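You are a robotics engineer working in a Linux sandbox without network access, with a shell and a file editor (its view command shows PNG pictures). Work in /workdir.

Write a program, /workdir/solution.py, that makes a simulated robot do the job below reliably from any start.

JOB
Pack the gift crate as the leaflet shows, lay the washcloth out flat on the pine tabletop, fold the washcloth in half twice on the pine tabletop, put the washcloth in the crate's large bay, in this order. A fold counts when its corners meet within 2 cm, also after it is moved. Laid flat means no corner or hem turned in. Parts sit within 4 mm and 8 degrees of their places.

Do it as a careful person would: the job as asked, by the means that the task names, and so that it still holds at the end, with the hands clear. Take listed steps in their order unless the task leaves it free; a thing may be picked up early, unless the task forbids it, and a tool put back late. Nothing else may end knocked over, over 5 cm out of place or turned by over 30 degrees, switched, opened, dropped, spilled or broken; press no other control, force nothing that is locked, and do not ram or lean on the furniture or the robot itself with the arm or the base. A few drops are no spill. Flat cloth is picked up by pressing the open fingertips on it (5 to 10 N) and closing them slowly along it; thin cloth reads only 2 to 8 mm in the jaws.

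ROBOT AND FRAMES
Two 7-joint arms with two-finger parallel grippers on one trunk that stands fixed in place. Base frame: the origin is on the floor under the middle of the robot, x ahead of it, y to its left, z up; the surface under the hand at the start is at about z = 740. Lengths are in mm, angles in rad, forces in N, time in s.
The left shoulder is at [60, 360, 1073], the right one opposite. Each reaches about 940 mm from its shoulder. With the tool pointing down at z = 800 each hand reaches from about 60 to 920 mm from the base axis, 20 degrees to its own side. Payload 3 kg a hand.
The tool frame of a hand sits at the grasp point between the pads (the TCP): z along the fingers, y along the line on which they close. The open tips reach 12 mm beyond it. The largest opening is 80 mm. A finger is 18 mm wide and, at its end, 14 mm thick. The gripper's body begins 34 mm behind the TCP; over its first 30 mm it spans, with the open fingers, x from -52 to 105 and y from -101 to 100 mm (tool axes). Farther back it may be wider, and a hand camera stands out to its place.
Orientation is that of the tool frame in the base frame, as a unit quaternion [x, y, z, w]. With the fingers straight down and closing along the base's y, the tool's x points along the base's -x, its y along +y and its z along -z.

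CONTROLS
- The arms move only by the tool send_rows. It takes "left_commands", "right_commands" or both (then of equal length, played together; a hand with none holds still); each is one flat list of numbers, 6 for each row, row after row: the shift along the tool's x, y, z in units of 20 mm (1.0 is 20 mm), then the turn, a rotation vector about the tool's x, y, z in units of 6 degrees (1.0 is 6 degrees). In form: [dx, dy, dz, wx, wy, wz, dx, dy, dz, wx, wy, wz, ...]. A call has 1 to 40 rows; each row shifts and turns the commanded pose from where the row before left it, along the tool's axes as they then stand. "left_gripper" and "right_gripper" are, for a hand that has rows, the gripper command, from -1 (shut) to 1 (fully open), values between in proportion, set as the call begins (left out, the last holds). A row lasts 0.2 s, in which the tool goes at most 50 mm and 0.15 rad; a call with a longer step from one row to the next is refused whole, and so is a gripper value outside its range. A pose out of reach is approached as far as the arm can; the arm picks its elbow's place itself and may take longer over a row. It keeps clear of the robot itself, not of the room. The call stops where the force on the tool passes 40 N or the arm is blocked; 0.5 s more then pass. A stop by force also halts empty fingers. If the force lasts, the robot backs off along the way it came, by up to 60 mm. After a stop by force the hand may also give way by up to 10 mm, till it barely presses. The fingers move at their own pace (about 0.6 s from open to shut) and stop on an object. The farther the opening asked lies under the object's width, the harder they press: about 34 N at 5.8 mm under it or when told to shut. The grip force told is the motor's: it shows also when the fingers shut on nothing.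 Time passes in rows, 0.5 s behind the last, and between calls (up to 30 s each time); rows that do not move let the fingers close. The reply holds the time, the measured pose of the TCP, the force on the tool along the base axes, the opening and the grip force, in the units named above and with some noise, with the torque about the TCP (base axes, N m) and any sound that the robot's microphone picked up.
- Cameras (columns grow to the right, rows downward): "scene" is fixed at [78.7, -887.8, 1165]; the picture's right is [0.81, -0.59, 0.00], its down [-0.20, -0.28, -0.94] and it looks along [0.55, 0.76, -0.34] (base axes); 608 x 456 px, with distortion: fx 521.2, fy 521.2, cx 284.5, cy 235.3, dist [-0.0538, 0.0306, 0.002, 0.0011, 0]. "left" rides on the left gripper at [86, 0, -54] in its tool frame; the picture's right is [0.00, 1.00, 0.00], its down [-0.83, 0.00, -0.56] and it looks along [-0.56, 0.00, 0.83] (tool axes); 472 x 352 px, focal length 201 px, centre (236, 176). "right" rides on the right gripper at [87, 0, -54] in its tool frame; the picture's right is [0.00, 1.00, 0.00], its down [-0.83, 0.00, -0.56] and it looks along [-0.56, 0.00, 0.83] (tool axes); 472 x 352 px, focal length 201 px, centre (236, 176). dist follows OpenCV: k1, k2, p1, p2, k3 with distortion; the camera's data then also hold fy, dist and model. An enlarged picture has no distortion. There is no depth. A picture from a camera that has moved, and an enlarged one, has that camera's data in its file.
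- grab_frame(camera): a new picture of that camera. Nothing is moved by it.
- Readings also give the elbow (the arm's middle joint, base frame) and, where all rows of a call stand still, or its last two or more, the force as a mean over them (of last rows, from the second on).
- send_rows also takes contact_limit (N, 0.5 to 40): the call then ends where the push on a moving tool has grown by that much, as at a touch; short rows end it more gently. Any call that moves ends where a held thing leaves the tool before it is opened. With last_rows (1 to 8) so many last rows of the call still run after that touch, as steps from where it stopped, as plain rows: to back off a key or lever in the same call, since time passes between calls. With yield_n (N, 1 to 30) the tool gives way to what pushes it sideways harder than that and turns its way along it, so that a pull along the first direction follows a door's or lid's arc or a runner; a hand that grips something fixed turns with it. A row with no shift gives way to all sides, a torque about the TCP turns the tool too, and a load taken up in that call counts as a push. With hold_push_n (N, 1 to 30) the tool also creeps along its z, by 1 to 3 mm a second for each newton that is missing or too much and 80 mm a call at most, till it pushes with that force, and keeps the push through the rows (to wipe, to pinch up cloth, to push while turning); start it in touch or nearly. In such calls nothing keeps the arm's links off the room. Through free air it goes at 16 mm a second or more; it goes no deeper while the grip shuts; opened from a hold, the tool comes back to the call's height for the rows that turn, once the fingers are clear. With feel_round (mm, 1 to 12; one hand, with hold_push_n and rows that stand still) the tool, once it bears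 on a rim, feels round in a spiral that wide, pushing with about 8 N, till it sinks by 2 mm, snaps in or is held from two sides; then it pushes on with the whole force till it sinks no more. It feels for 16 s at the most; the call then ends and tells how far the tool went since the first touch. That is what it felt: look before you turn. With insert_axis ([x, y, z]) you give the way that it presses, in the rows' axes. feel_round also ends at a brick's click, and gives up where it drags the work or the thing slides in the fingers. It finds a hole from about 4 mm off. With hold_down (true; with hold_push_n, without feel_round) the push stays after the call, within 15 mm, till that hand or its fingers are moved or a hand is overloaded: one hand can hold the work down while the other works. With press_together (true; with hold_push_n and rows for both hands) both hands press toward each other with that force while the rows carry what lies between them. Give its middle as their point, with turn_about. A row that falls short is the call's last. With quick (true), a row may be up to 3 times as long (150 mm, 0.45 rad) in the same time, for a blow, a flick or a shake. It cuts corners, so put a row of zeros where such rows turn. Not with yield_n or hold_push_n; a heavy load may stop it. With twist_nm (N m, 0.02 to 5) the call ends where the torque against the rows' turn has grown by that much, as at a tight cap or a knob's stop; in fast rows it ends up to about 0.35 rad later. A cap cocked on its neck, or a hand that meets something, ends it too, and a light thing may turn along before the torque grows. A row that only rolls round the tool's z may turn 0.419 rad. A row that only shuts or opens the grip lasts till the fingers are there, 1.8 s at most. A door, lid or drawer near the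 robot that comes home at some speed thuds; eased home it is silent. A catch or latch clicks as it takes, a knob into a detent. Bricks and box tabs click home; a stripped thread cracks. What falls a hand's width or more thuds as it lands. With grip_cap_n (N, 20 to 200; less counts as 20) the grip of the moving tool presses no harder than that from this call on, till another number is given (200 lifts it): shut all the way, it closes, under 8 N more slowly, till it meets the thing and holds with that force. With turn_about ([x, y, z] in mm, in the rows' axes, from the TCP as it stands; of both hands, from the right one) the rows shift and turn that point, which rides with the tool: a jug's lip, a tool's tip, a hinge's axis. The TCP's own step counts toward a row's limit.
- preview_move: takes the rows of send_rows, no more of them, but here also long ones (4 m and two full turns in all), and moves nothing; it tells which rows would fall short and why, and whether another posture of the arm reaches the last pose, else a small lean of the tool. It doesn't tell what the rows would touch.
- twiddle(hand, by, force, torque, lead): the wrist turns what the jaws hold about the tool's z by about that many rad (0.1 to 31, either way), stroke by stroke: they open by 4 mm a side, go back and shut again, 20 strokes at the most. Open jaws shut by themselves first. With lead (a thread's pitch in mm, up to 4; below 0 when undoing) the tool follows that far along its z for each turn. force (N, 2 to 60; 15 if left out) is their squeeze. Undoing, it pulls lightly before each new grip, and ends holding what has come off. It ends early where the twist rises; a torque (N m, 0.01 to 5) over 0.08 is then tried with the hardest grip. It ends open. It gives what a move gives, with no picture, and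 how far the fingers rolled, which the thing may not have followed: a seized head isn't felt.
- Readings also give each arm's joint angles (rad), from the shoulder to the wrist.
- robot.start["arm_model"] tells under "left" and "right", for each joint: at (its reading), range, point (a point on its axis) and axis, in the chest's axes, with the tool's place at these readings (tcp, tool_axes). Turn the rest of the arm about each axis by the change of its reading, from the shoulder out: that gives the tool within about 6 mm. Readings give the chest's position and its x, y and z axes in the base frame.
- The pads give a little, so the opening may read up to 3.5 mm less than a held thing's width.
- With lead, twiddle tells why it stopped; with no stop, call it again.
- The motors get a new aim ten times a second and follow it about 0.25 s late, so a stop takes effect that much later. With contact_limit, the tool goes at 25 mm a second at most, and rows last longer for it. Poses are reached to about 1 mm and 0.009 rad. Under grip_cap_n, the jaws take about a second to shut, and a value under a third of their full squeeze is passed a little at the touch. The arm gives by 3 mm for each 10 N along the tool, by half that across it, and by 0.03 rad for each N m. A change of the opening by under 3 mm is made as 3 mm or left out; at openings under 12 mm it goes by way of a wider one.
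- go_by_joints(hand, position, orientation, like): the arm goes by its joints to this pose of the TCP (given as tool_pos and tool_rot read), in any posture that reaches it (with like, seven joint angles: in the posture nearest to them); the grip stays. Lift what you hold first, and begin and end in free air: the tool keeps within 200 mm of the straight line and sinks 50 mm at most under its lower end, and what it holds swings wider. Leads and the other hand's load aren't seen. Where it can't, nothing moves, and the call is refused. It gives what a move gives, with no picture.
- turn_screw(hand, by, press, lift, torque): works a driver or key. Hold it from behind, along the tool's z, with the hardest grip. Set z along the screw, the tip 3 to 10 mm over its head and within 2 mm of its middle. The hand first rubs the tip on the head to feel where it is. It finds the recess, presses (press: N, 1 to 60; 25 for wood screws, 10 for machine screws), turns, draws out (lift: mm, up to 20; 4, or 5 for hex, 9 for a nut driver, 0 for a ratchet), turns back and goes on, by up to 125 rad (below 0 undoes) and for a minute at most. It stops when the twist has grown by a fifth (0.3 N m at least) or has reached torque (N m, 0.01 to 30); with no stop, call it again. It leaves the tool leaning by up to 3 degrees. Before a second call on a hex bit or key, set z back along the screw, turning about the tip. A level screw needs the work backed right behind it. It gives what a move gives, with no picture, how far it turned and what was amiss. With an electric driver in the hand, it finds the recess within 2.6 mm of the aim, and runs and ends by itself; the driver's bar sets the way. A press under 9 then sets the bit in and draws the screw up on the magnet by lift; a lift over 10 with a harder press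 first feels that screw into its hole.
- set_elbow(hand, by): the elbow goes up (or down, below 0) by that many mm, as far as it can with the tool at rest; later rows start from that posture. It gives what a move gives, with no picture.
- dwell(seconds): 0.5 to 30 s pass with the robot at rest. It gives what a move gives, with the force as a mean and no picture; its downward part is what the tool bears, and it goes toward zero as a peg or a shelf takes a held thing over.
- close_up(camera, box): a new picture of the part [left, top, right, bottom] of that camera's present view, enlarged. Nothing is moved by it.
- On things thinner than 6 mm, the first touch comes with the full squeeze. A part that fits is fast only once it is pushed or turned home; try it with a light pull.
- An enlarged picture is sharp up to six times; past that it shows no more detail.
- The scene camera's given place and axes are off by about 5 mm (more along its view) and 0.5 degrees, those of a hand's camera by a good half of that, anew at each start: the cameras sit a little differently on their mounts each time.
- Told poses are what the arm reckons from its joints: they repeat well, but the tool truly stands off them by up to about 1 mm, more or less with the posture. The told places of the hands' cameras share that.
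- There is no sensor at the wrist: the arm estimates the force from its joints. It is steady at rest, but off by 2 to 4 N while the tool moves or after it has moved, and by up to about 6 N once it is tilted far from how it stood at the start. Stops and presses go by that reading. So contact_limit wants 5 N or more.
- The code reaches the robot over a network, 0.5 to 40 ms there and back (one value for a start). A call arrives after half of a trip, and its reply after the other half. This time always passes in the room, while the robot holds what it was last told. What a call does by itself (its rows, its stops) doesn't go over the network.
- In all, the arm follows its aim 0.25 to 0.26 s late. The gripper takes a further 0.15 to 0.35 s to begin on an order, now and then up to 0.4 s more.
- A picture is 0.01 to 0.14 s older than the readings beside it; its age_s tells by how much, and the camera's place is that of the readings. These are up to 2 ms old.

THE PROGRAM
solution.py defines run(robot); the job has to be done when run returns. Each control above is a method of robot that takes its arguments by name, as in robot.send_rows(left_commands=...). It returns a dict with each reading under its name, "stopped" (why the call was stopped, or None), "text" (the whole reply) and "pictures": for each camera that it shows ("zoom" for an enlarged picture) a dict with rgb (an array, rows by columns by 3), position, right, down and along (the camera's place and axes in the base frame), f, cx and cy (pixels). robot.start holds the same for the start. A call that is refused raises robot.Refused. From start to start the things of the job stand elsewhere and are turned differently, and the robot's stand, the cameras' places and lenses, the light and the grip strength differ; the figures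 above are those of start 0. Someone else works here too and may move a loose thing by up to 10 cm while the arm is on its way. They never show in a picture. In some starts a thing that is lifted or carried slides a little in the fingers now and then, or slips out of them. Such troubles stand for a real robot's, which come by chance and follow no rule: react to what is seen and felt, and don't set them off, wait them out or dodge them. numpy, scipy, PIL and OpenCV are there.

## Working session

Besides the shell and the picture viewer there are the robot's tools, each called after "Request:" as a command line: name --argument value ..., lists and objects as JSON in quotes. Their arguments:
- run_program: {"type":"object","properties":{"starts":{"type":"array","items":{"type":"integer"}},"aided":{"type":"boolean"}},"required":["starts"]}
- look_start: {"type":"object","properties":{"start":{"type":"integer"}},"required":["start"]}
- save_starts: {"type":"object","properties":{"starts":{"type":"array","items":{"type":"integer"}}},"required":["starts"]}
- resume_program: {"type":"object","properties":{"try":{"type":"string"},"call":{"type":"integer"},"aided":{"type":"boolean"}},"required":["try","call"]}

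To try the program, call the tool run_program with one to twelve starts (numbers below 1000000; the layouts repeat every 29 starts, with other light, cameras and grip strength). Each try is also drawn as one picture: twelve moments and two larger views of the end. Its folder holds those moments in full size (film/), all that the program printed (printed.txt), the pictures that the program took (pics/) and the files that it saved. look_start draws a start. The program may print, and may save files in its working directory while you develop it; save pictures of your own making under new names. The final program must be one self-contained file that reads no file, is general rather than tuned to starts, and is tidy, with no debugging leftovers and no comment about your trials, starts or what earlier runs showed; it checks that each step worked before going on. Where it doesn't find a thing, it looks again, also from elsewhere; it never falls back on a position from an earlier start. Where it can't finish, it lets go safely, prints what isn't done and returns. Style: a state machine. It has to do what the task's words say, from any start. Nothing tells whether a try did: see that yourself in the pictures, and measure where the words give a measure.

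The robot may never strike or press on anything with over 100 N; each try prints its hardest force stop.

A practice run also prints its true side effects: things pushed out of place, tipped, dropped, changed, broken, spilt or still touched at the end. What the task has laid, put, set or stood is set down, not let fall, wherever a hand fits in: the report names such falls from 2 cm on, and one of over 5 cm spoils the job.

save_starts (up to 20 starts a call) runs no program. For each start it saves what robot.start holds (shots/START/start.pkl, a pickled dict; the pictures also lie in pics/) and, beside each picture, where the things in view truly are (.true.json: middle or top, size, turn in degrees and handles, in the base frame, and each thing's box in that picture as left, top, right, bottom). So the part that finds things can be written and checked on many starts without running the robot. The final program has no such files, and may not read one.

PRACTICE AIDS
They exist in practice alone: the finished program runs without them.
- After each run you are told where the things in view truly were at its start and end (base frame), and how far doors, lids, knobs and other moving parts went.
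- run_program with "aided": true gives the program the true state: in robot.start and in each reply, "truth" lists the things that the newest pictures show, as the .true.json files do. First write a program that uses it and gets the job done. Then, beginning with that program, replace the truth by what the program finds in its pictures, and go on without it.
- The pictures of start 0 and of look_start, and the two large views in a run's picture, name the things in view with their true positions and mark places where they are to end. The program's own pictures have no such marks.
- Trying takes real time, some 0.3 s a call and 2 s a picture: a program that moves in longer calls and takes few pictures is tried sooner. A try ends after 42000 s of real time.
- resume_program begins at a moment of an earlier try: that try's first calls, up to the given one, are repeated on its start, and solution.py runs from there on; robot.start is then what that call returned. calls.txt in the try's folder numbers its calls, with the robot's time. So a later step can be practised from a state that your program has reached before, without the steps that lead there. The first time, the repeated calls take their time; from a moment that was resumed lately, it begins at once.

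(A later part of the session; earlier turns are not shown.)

View /workdir/tmp/a.png

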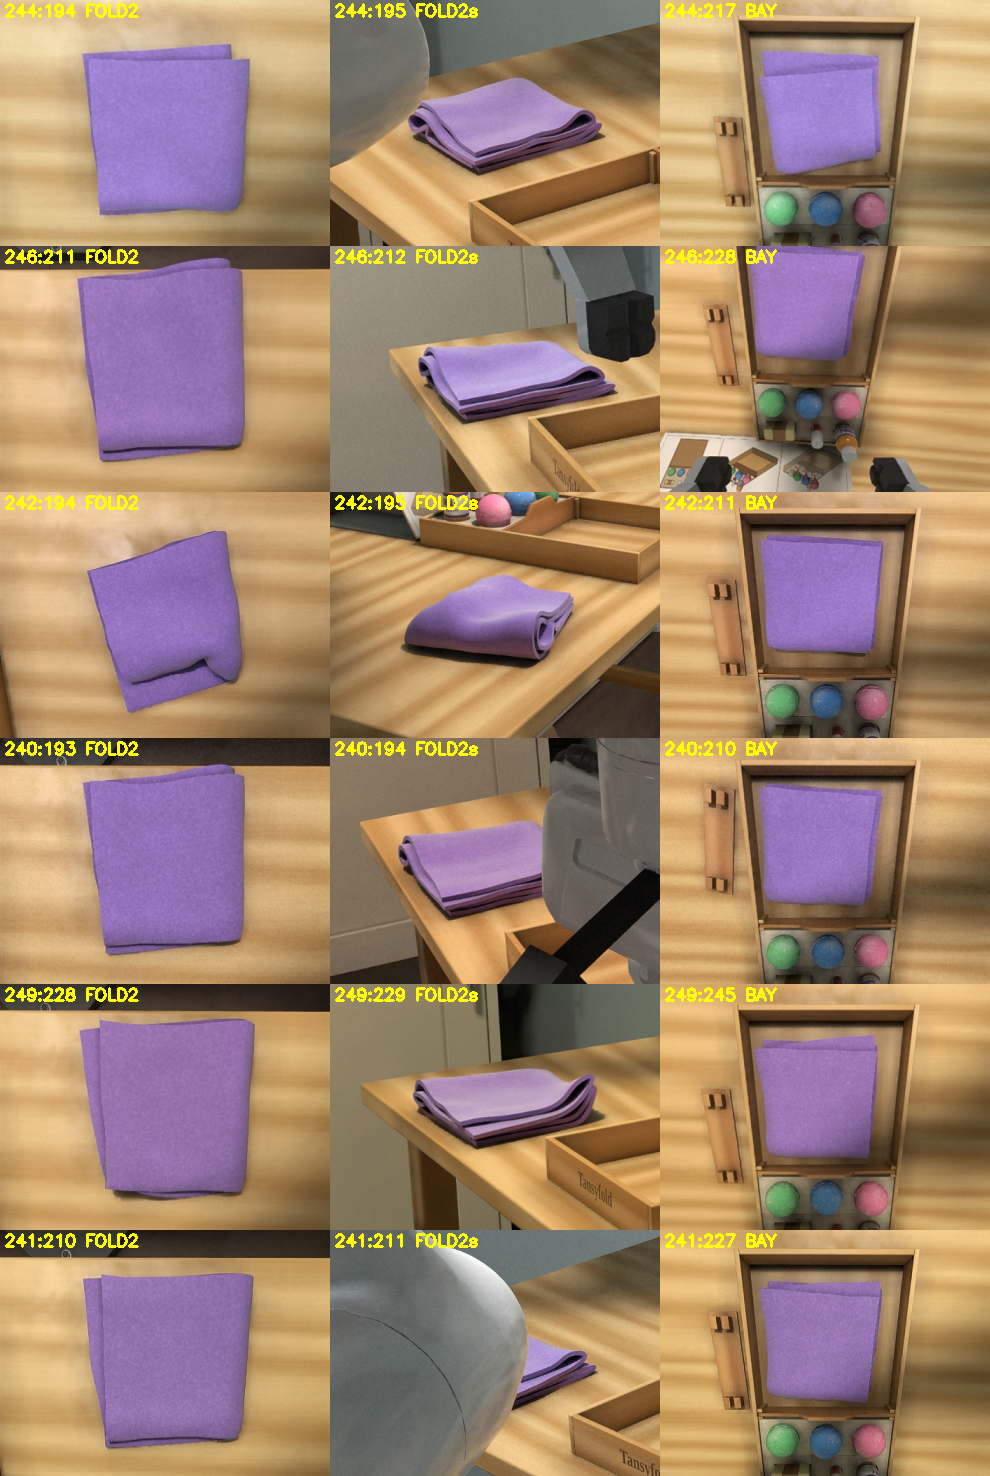

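```bash
cd /workdir; ls; wc -l src/*; cat build.sh
```

```text
build.sh
dev
mont.py
pics
runs
shots
show.py
solution.py
src
start0
tmp
tr.py
   320 src/a_base.py
   210 src/b_see.py
   448 src/c_things.py
    98 src/d_plan.py
   235 src/e_scene.py
   230 src/f_pack.py
   144 src/g_shape.py
   387 src/h_cloth.py
   159 src/i_job.py
  2231 total
#!/bin/bash
# dev build: build.sh [variant file]; final: build.sh final
cd /workdir
if [ "$1" = final ]; then cat src/*.py > solution.py; else cat src/*.py dev/trace.py dev/hook.py $1 > solution.py; fi
python3 -c "import solution" && wc -l solution.py
```

```bash
cd /workdir; cat src/h_cloth.py
```

```text
# ---------------------------------------------------------------- handling the washcloth

class Cloth:
    """The ways of looking at the washcloth, pushing it about and taking hold of it."""
    LEANS = sorted(itertools.product(range(-45, 46, 5), repeat=2), key=np.linalg.norm)
    SIGNS = {"right": -1, "left": 1}
    OVERHANG = 31.0     # beyond the table's left edge, for a grip on its two faces

    def __init__(self, scene):
        self.scene, self.arms, self.crate = scene, scene.arms, scene.crate
        skin = Gripper.skin(60)
        self.body = skin[skin[:, 2] <= -34]

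    @property
    def table(self):
        return self.scene.table

    def room(self, pose):
        return clearance(pose.place(self.body), self.scene.bodies()).min()

    def stance(self, hand, xy, height, yaw, level=False):
        """The most upright pose in reach that keeps the hand's body clear, or None; `level` keeps both tips as high."""
        poses = (Pose(at(xy, height), yaw, heading(yaw) * pitch + heading(yaw + 90) * roll)
                 for pitch, roll in self.LEANS if not (level and roll))
        return next((pose for pose in poses if reach_left(hand, pose) >= 0 and self.room(pose) > 7), None)

    def lead(self, paths, **options):
        """Move the hands along their paths, all the way."""
        if any(pose is None for path in paths.values() for pose in path):
            raise Trouble("the washcloth is out of reach")
        stopped = self.arms.move(paths, **options)
        if stopped:
            raise Trouble(f"a move with the washcloth fell short: {stopped}")

    def approach(self, poses, gap):
        """Bring the hands over everything and down to these poses."""
        skin, bodies = Gripper.skin(80), self.scene.bodies()

        def way(hand, pose):
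            now = self.arms.pose(hand).raised_to(max(100.0, self.arms.height(hand)))
            return [now] + route(now, pose.raised_to(100), skin, bodies)

        self.lead({hand: way(hand, pose) if pose else [None] for hand, pose in poses.items()}, gap=gap)
        self.lead({hand: [pose.shifted(UP * 25), pose] for hand, pose in poses.items()}, step=[46, 20])

    def look_from(self, xy, height):
        """Put the left hand's camera straight above the place."""
        now, pose = self.arms.pose("left"), Pose(at(xy, height), 0, (-14, 0))
        pose = pose.shifted(-(pose.rot @ CAMERA)[:2])
        pose = leaned_to_reach("left", pose.shifted((max(0.0, 420 - pose.pos[0]), 0)))
        self.lead({"left": [now.raised_to(max(130.0, self.arms.height("left"))), pose]}, gap=80, rest=1)
        self.arms.relax("left")

    def outline(self, low, high, height=3.0):
        view = self.arms.look("left", rectangle((low + high) / 2, (high - low) / 2, TABLE_Z + height))
        return Shape(view, self.scene.white["left"], Grid(low, high, np.max(high - low) / 450), height)

    def survey(self, height=3.0):
        """Find the washcloth, from more than one place if need be, and take its outline from above."""
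        table, trouble = self.table, None
        grid = Grid((table.near - 80, table.right), (table.near + 620, table.left + 80), 2.0)
        for ahead, aside in ((140, 200), (300, 200), (140, 480)):
            self.look_from((table.near + ahead, table.left - aside), 320)
            try:
                line = Shape(self.arms.look("left"), self.scene.white["left"], grid, height).line
                return self.outline(line.min(0) - 25, line.max(0) + 25, height)
            except Trouble as unseen:
                trouble = unseen
        raise trouble

    def corner_at(self, xy, height):
        """Measure a corner that is about here from straight above."""
        self.look_from(xy, 190)
        corner = self.outline(np.subtract(xy, 110), np.add(xy, 110), height).corner_near(xy)
        if corner is None or np.linalg.norm(corner.tip - xy) > 40:
            raise Trouble("the washcloth's corner is not where it should be")
        return corner.tip

    def slide(self, start, end, yaw=0.0, turn=0.0, gap=80, height=21.0):
        """Press on the cloth with the left fingertips and slide it over the table."""
        pose = self.stance("left", start, height, yaw, level=True) or Pose(at(start, height), yaw)
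        self.approach({"left": pose}, gap)
        self.arms.wait("left", 4, hold_push_n=7)
        pose = self.arms.pose("left")
        self.lead({"left": [Pose(np.r_[end, pose.pos[2]], yaw + turn, heading(yaw + turn) * (pose.lean @ heading(yaw)))]},
                  step=14, hold_push_n=7)

    def pinch(self, poses, gap, push, rows=4):
        """Press the open fingertips down and close them on the cloth."""
        self.approach(poses, gap)
        self.arms.wait(list(poses), rows, hold_push_n=push)
        if self.arms.wait(list(poses), hold_push_n=push, gap=0, grip_cap_n=200):
            self.arms.wait(list(poses), gap=0)      # a stop halts the fingers halfway
        self.check_hold(poses)

    def holds(self, hand, least=1.0):
        return least < self.arms.gap(hand) < 27

    def check_hold(self, hands, least=1.0):
        for hand in hands:
            if not self.holds(hand, least):
                raise Trouble(f"the {hand} hand has no proper hold of the washcloth")

    def grip_faces(self, x, layers):
        """Take what hangs over the table's left edge between the left jaws, one above and one below."""
        grip = Pose(at((x, self.table.left + TIP + 5), 2.0 * layers), 0, (0, -90))
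        beside = grip.shifted((0, 34))
        while reach_left("left", beside) < 0 and beside.pos[0] > x - 100:
            beside = beside.shifted((-10, 0))
        over = Pose(beside.pos + (0, -10, 150), 0, (0, -45))
        self.lead({"left": [over, beside.shifted(UP * 60), beside, grip.shifted((0, 10))]}, step=[46, 46, 30, 20], gap=80)
        if self.arms.move({"left": grip}, step=5, contact_limit=9):
            self.arms.move({"left": self.arms.pose("left").shifted((0, 5))})
        self.arms.wait("left", gap=0, grip_cap_n=200)
        self.check_hold(["left"], 2.5 * layers - 1.3)

    def withdraw(self, hands):
        """Open the hands and take them clear."""
        self.arms.wait(hands, 2, gap=60)
        back = {hand: self.arms.pose(hand).shifted(-30 * self.arms.pose(hand).rot[:, 2]) for hand in hands}
        self.arms.move({hand: [pose, pose.raised_to(max(160.0, pose.pos[2] - TABLE_Z))] for hand, pose in back.items()})
        if "right" in hands:
            self.scene.park("right")
        elif self.holds("right"):
            self.arms.move({"left": self.arms.pose("left").shifted((0, 120))})

    def let_go(self):
        """Lower what the hands still hold onto the table, and take them clear."""
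        holding = [hand for hand in HANDS if self.holds(hand) and self.arms.height(hand) > 70]
        if len(holding) < 2:
            self.withdraw([hand for hand in HANDS if hand not in holding])
        if holding:
            aside = 0.0 if "right" in holding else self.table.left - 200 - self.arms.pose("left").pos[1]
            over = {hand: self.arms.pose(hand).raised_to(max(250.0, self.arms.height(hand))) for hand in holding}
            ahead = max(self.table.near + 150, 560.0)
            self.arms.move({hand: [pose, pose.shifted((0, aside)),
                                   self.stance(hand, (ahead, pose.pos[1] + aside), 55, pose.yaw) or pose.raised_to(70)]
                            for hand, pose in over.items()}, step=25)
            self.withdraw(holding)


class Folder(Cloth):
    """The steps that lay the washcloth flat, fold it twice and put it in the bay."""
    INSET = 28.0        # from a corner's tip to the pinch
    GRIP_FROM_CORNER = 60.0
    FARTHEST = 830.0    # the x that the left hand reaches on the table
    FLIP_SHIFT = -6.0
    FLIP = ((122, 45, -75), (80, 92, -50), (25, 150, -10), (-45, 190, 25), (-100, 222, 38), (-100, 223, 38),
            (-50, 175, 30), (10, 138, 10), (-75, 100, 25), (-122, 55, 30), (-136, 35, 30))
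    STOW = ((-115, 195, -45), (-110, 160, -45), (-50, 120, -45), (5, 95, -45), (30, 72, -45), (42, 57, -45))

    def __init__(self, scene):
        super().__init__(scene)
        self.laid_ends = None   # where the hands last left what they took for a hem; None while it lies in a heap
        self.twist = 0.0        # how far the packet has still to be turned before it is stowed

    def crate_side(self):
        return placed(rectangle((0, 0), Crate.HALF, 0.0), self.crate.spot)[:, 1].max()

    def lane(self):
        """The line along which both hands lay the cloth down: as far from the crate as the right hand's reach allows."""
        far = max(self.table.near, 370) + SIDE
        lanes = self.table.left - np.arange(175.0, 206.0, 10.0)
        return next((y for y in lanes if self.stance("right", (far, y - 120), 25, 90)), lanes[-1])

    def abreast(self, stops, lane, span, yaws):
        """Paths for the two hands, side by side through the stops (x, height)."""
        return {hand: [self.stance(hand, (x, lane + sign * span / 2), height, yaws[hand]) for x, height in stops]
                for hand, sign in self.SIGNS.items()}

    def farthest(self, x, y, height, yaw):
        """The largest x up to the given one that the right hand reaches."""
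        return next((x - back for back in range(0, 200, 10) if self.stance("right", (x - back, y), height, yaw)), x)

    def release(self, hands, gap, sweep):
        self.arms.wait(hands, 2, gap=gap)
        poses = {hand: leaned_to_reach(hand, self.arms.pose(hand).shifted(sweep), 20) for hand in hands}
        dips = {hand: UP * 0.6 * gap * abs(pose.rot[2, 1]) for hand, pose in poses.items()}     # of the lower fingertip
        self.arms.move({hand: [self.arms.pose(hand).shifted(dips[hand] / 2), pose.shifted(dips[hand]), pose.raised_to(160)]
                        for hand, pose in poses.items()}, step=[15, 15, 40])
        self.scene.park("right")

    def corner_grip(self, hand, corner):
        """The pose that straddles a corner, and the yaw with which the hand then lays it down as a far corner."""
        liked, low_high = (100, -150)[hand == "left"], yaw_range(hand, corner.tip)
        for yaw in sorted(allowed_yaws(hand, corner.tip, corner.inward, 180), key=lambda yaw: abs(yaw - liked)):
            pose = self.stance(hand, corner.tip + self.INSET * heading(corner.inward), 18, yaw, level=True)
            last = yaw + wrap(-135 * self.SIGNS[hand] - corner.inward)
            if pose and low_high[0] < last < low_high[1]:
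                return pose, last
        return None, None

    def shake_out(self, shape):
        """Let the cloth hang from its trailing tip and lay it down again, till it has hung from one corner alone."""
        begin = np.array([max(self.table.near + 60, 400), self.crate_side() + 90])
        end = np.array([min(begin[0] + 290, self.FARTHEST - 20), self.table.left - 50])
        held = shape.middle
        for _ in range(4):
            corners = sorted((corner for corner in shape.corners() if corner.tip[1] > self.crate_side() + 35),
                             key=lambda corner: 12 * min(corner.flaw, 7.0) - np.linalg.norm(corner.tip - held))
            grips = [self.corner_grip("left", corner) for corner in corners]
            pose, yaw = next((grip for grip in grips if grip[0]), (self.stance("left", shape.middle, 36, -90), -90))
            self.pinch({"left": pose}, 66, 6, 12)
            path = [self.stance("left", begin + (end - begin) * share, height, yaw)
                    for share, height in ((0.3, 420), (0, 420), (0.8, 80), (1, 50))]
            self.lead({"left": [pose.raised_to(240)] + path}, step=[36, 36, 25, 28, 20])
            single, held = self.arms.gap("left") < 5, end
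            self.release(["left"], 80, (8, 8, 25))
            shape = self.survey()
            if single and np.linalg.norm(shape.line - end, axis=1).max() > 1.1 * SIDE:
                break
        self.laid_ends = []
        return shape

    def is_handy(self, right, left, span, abreast):
        """Whether the ends lie so far apart, and so far abreast, and the right hand reaches its own."""
        apart = left.tip - right.tip
        return np.linalg.norm(apart) > span and apart[1] > abreast and self.corner_grip("right", right)[0] is not None

    def offer_hem(self, shape):
        """Choose a hem and arrange it so that each hand can take one end; returns the ends."""
        heap, crumpled = self.laid_ends is None, shape.is_crumpled()
        right, left = shape.slack_hem() if heap else shape.taut_hem(self.laid_ends)
        ahead, aside, best_facing = (200, 180, -20) if crumpled else (110, 140, -45)
        middle = np.array([max(self.table.near + ahead, 450), self.table.left - aside])
        for _ in range(4):
            facing = wrap(bearing(left.tip - right.tip) - 90)
            if abs(facing + 30) <= 70 and (crumpled or self.is_handy(right, left, 240, 90)):
                break
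            turn = np.clip(wrap(best_facing - facing), -100, 100)
            self.slide(shape.middle, middle, -turn / 2 - 45, turn)
            places = middle + ([right.tip, left.tip] - shape.middle) @ about_z(turn)[:2, :2].T
            shape = self.survey()
            right, left = shape.pair_near(places)
        if crumpled and not self.is_handy(right, left, 0.9 * SIDE, 110):
            handy = np.array([max(self.table.near + 50, 400), self.crate_side() + 76])
            yaw = min(allowed_yaws("left", right.tip, right.inward, 180), key=lambda yaw: abs(yaw + 60))
            self.slide(right.tip + 26 * heading(right.inward), handy, yaw, -115 - yaw, gap=4)
            shape, tip = self.survey(), handy + self.INSET * heading(-115)
            if heap:
                right, left = shape.corner_near(tip), shape.corner_near(left.tip, 40)
            else:
                right, left = shape.pair_near(np.array([tip, tip + SIDE * unit(left.tip - tip)]))
        if not self.is_handy(right, left, 200, 30):
            raise Trouble("the hands cannot both get at the hem")
        return right, left

    def take_hem(self, shape):
        """Pinch both ends of a hem; returns the yaws with which the hands hold it across the table."""
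        right, left = self.offer_hem(shape)
        (right_pose, right_yaw), (left_pose, left_yaw) = self.corner_grip("right", right), self.corner_grip("left", left)
        if left_pose is None:
            self.laid_ends = [right.tip, left.tip]
        self.pinch({"left": left_pose}, 66, 5)
        aside = np.r_[15 * heading(bearing(left.tip - right.tip) + 100), 30]        # room for the other arm
        self.arms.move({"left": Pose(left_pose.pos + aside, left_pose.yaw, left_pose.lean + (0, -28))})
        self.pinch({"right": right_pose}, 64, 5)
        return {"right": right_yaw, "left": left_yaw}

    def span(self):
        return np.linalg.norm(self.arms.pose("left").pos - self.arms.pose("right").pos)

    def spread(self, shape):
        """Lift the cloth by one hem till it hangs free, and lay it down moving away from the robot."""
        yaws, lane, near = self.take_hem(shape), self.lane(), self.table.near
        slack, taut = (self.abreast([(max(near + 60, 420), 335)], lane, span, yaws)
                       for span in (min(self.span(), SIDE - 70), SIDE - 45))
        self.lead({hand: [self.arms.pose(hand).raised_to(130)] + slack[hand] for hand in HANDS}, step=36)
        self.arms.move({hand: taut[hand][0] or slack[hand] for hand in HANDS}, step=4, contact_limit=8)
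        self.check_hold(HANDS)
        span = self.span() - 4
        end = self.farthest(max(near, 410) + SIDE, lane - span / 2, 52, yaws["right"])
        begin = max(end - 350, near - 60, 360)
        stops = (begin, 325), (begin, 300), (begin + 40, 230), (end - 90, 75), (end - 20, 62), (end, 52)
        self.lead(self.abreast(stops, lane, span, yaws), step=[20, 8, 25, 25, 22, 15])
        self.laid_ends = [self.arms.pose(hand).pos[:2] for hand in self.SIGNS]
        self.release(HANDS, 80, (10, 0, 25))

    def smooth(self):
        """Draw the cloth out by its far hem till it lies flat and wholly on the table; returns its outline."""
        shape = self.survey()
        for _ in range(3):
            if shape.is_crumpled() and shape.line[:, 0].min() > self.table.near + 5:
                break
            far, rolled = shape.quad()[1:3].mean(0), SIDE - shape.sides()[[0, 2]].min()
            ahead = max(np.clip(3 * rolled - 20, 25, 70), self.table.near + 20 + SIDE - far[0])
            aside = np.clip(0.0, self.crate_side() + 12 - shape.line[:, 1].min(), self.table.left - 8 - shape.line[:, 1].max())
            self.slide(far - (45, 0), (min(far[0] + ahead - 45, self.FARTHEST), far[1] + aside))
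            shape = self.survey()
            if shape.is_flat() and self.table.holds(shape.line).all() or not shape.is_open():
                break
        if shape.is_open():
            self.laid_ends = []
        return shape

    def fold_once(self, shape):
        """Lift the flat cloth by the ends of its middle line, so that the halves hang together, and lay it down."""
        tips, near = shape.tips(), self.table.near
        halves = np.linalg.norm(tips[[1, 2]] - tips[[0, 3]], axis=1) / 2 + 2
        for _ in range(3):
            ends = [tips[far] + unit(tips[close] - tips[far]) * half for (close, far), half in zip(((0, 1), (3, 2)), halves)]
            across = unit(ends[1] - ends[0])
            places = {"right": ends[0] + 36 * across, "left": ends[1] - 36 * across}
            yaws = {"right": bearing(across), "left": bearing(across) - 180}
            back = next((back for back in range(0, 140, 10)
                         if self.stance("right", places["right"] - (back, 0), 20, yaws["right"], level=True)), 140)
            if not back:
                break
            start = tips[[0, 3]].mean(0) + (max(45, near + back + 25 - tips[0, 0]), 0)
            self.slide(start, start - (back + 5, 0))
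            tips = self.survey().tips()
        self.pinch({hand: self.stance(hand, places[hand], 20, yaws[hand], level=True) for hand in HANDS}, 46, 7)
        lane, span, yaws = self.lane(), np.linalg.norm(places["left"] - places["right"]), {"right": 90, "left": -90}
        end = self.farthest(max(near + 175, 590), lane - span / 2, 34, 90)
        begin = max(end - 230, near - 40, 365)
        graze = (145, 118) if begin > near - 30 else (115, 95)
        stops = (begin, 165), (begin + 10, graze[0]), (begin + 90, graze[1]), (end - 35, 48), (end, 34)
        paths = self.abreast(stops, lane, span, yaws)
        self.lead({hand: [self.arms.pose(hand).raised_to(150), paths[hand][0]] for hand in HANDS}, step=22, rest=3)
        self.lead({hand: paths[hand][1:] for hand in HANDS}, step=18)
        self.release(HANDS, 40, (45, 0, 4))

    def fold_twice(self, shape):
        """Take the strip's left end by its faces and turn it over onto the right end."""
        right, _, _, left = shape.tips()
        edge, half = self.table.left + self.OVERHANG, np.linalg.norm(left - right) / 2
        x = np.clip(left[0], max(self.table.near + 18, 410), max(self.table.near + 18, 470))
        for _ in range(3):
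            skew = bearing(left - right) - 90
            self.slide(left + 65 * heading(skew) - 80 * heading(skew + 90), (x + 65, edge - 80), skew - 90, -skew, 60, 26)
            right, left = self.corner_at((x, edge - 2 * half), 6.0), self.corner_at((x, edge), 0.0)
            if abs(left[1] - edge) < 8 and abs(left[0] - right[0]) < 15:
                break
        x = left[0] + self.GRIP_FROM_CORNER
        self.grip_faces(x, 2)
        shares = np.interp([aside for aside, _, _ in self.FLIP], (-122, 122), (1, 0))
        path = [Pose(at((x + (right[0] - left[0] + self.FLIP_SHIFT) * share, right[1] + SIDE / 2 + aside), height), 0, (0, lean))
                for share, (aside, height, lean) in zip(shares, self.FLIP)]
        self.lead({"left": [self.cleared(pose) for pose in path]}, step=20)
        self.arms.wait("left", gap=30)
        pose, self.twist = self.arms.pose("left"), -90.0
        self.arms.move({"left": [self.cleared(pose.shifted((0, -25, 12))), Pose(pose.pos + (0, -25, 130))]}, step=[10, 40])

    def cleared(self, pose):
        """The pose, raised as far as the hand's body needs to pass the crate."""
        bodies = self.crate.solids() + self.crate.contents()
        while clearance(pose.place(self.body), bodies).min() < 2:
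            pose = pose.shifted(UP * 3)
        return pose

    def stow(self, shape):
        """Turn the packet's open side over the table's edge, take it there, and draw it over the crate's wall into the bay."""
        quad, edge = shape.quad(), self.table.left + self.OVERHANG
        skew = bearing(quad[3] - quad[0]) - 90
        x, half = max(quad[0, 0], self.table.near + 28), SIDE / 4
        start = quad[0] + half * (heading(skew) + heading(skew + 90))
        self.slide(start, (x + half, edge - half), skew, self.twist - skew, 50, 36)
        self.twist = 0.0
        corner = self.corner_at((x, edge), 8.0)
        if abs(corner[1] - edge) > 7:
            self.slide(corner + (half, -half), (corner[0] + half, edge - half), -90, 0, 50, 36)
            corner = self.corner_at((corner[0], edge), 8.0)
        x = corner[0] + self.GRIP_FROM_CORNER
        self.grip_faces(x, 4)
        rise = [Pose(at((x, self.table.left + aside), height), 0, (0, lean))
                for aside, height, lean in ((10, 60, -85), (-20, 130, -75), (-100, 195, -70))]
        yaw, along = self.crate.spot[2], Crate.BAY[0] + self.GRIP_FROM_CORNER - half
        path = [Pose(placed((along, aside, height), self.crate.spot), yaw, heading(yaw + 90) * lean)
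                for aside, height, lean in self.STOW]
        self.lead({"left": rise + path[:1]}, step=25, rest=3)
        self.lead({"left": path[1:]}, step=16)
        self.arms.wait("left", gap=30)
        pose, aside = self.arms.pose("left"), np.r_[heading(yaw + 90), 0]
        self.arms.move({"left": [pose.shifted(20 * aside + 14 * UP), pose.shifted(35 * aside + 45 * UP),
                                 Pose(pose.pos + 35 * aside + 130 * UP, 0, (-14, 0))]}, step=[10, 15, 40])

    def view_bay(self):
        bay = placed(np.r_[Crate.BAY, 0.0], self.crate.spot)[:2]
        self.look_from(bay, 260)
        self.scene.sight_crate("left", 7.0)
        return self.outline(bay - 170, bay + 170, 22.0)

    def in_bay(self, shape):
        own = own_frame(np.pad(shape.line, ((0, 0), (0, 1))), self.crate.spot)[:, :2]
        return box_distance(own - Crate.BAY, Crate.BAY_HALF).max() < 4
```

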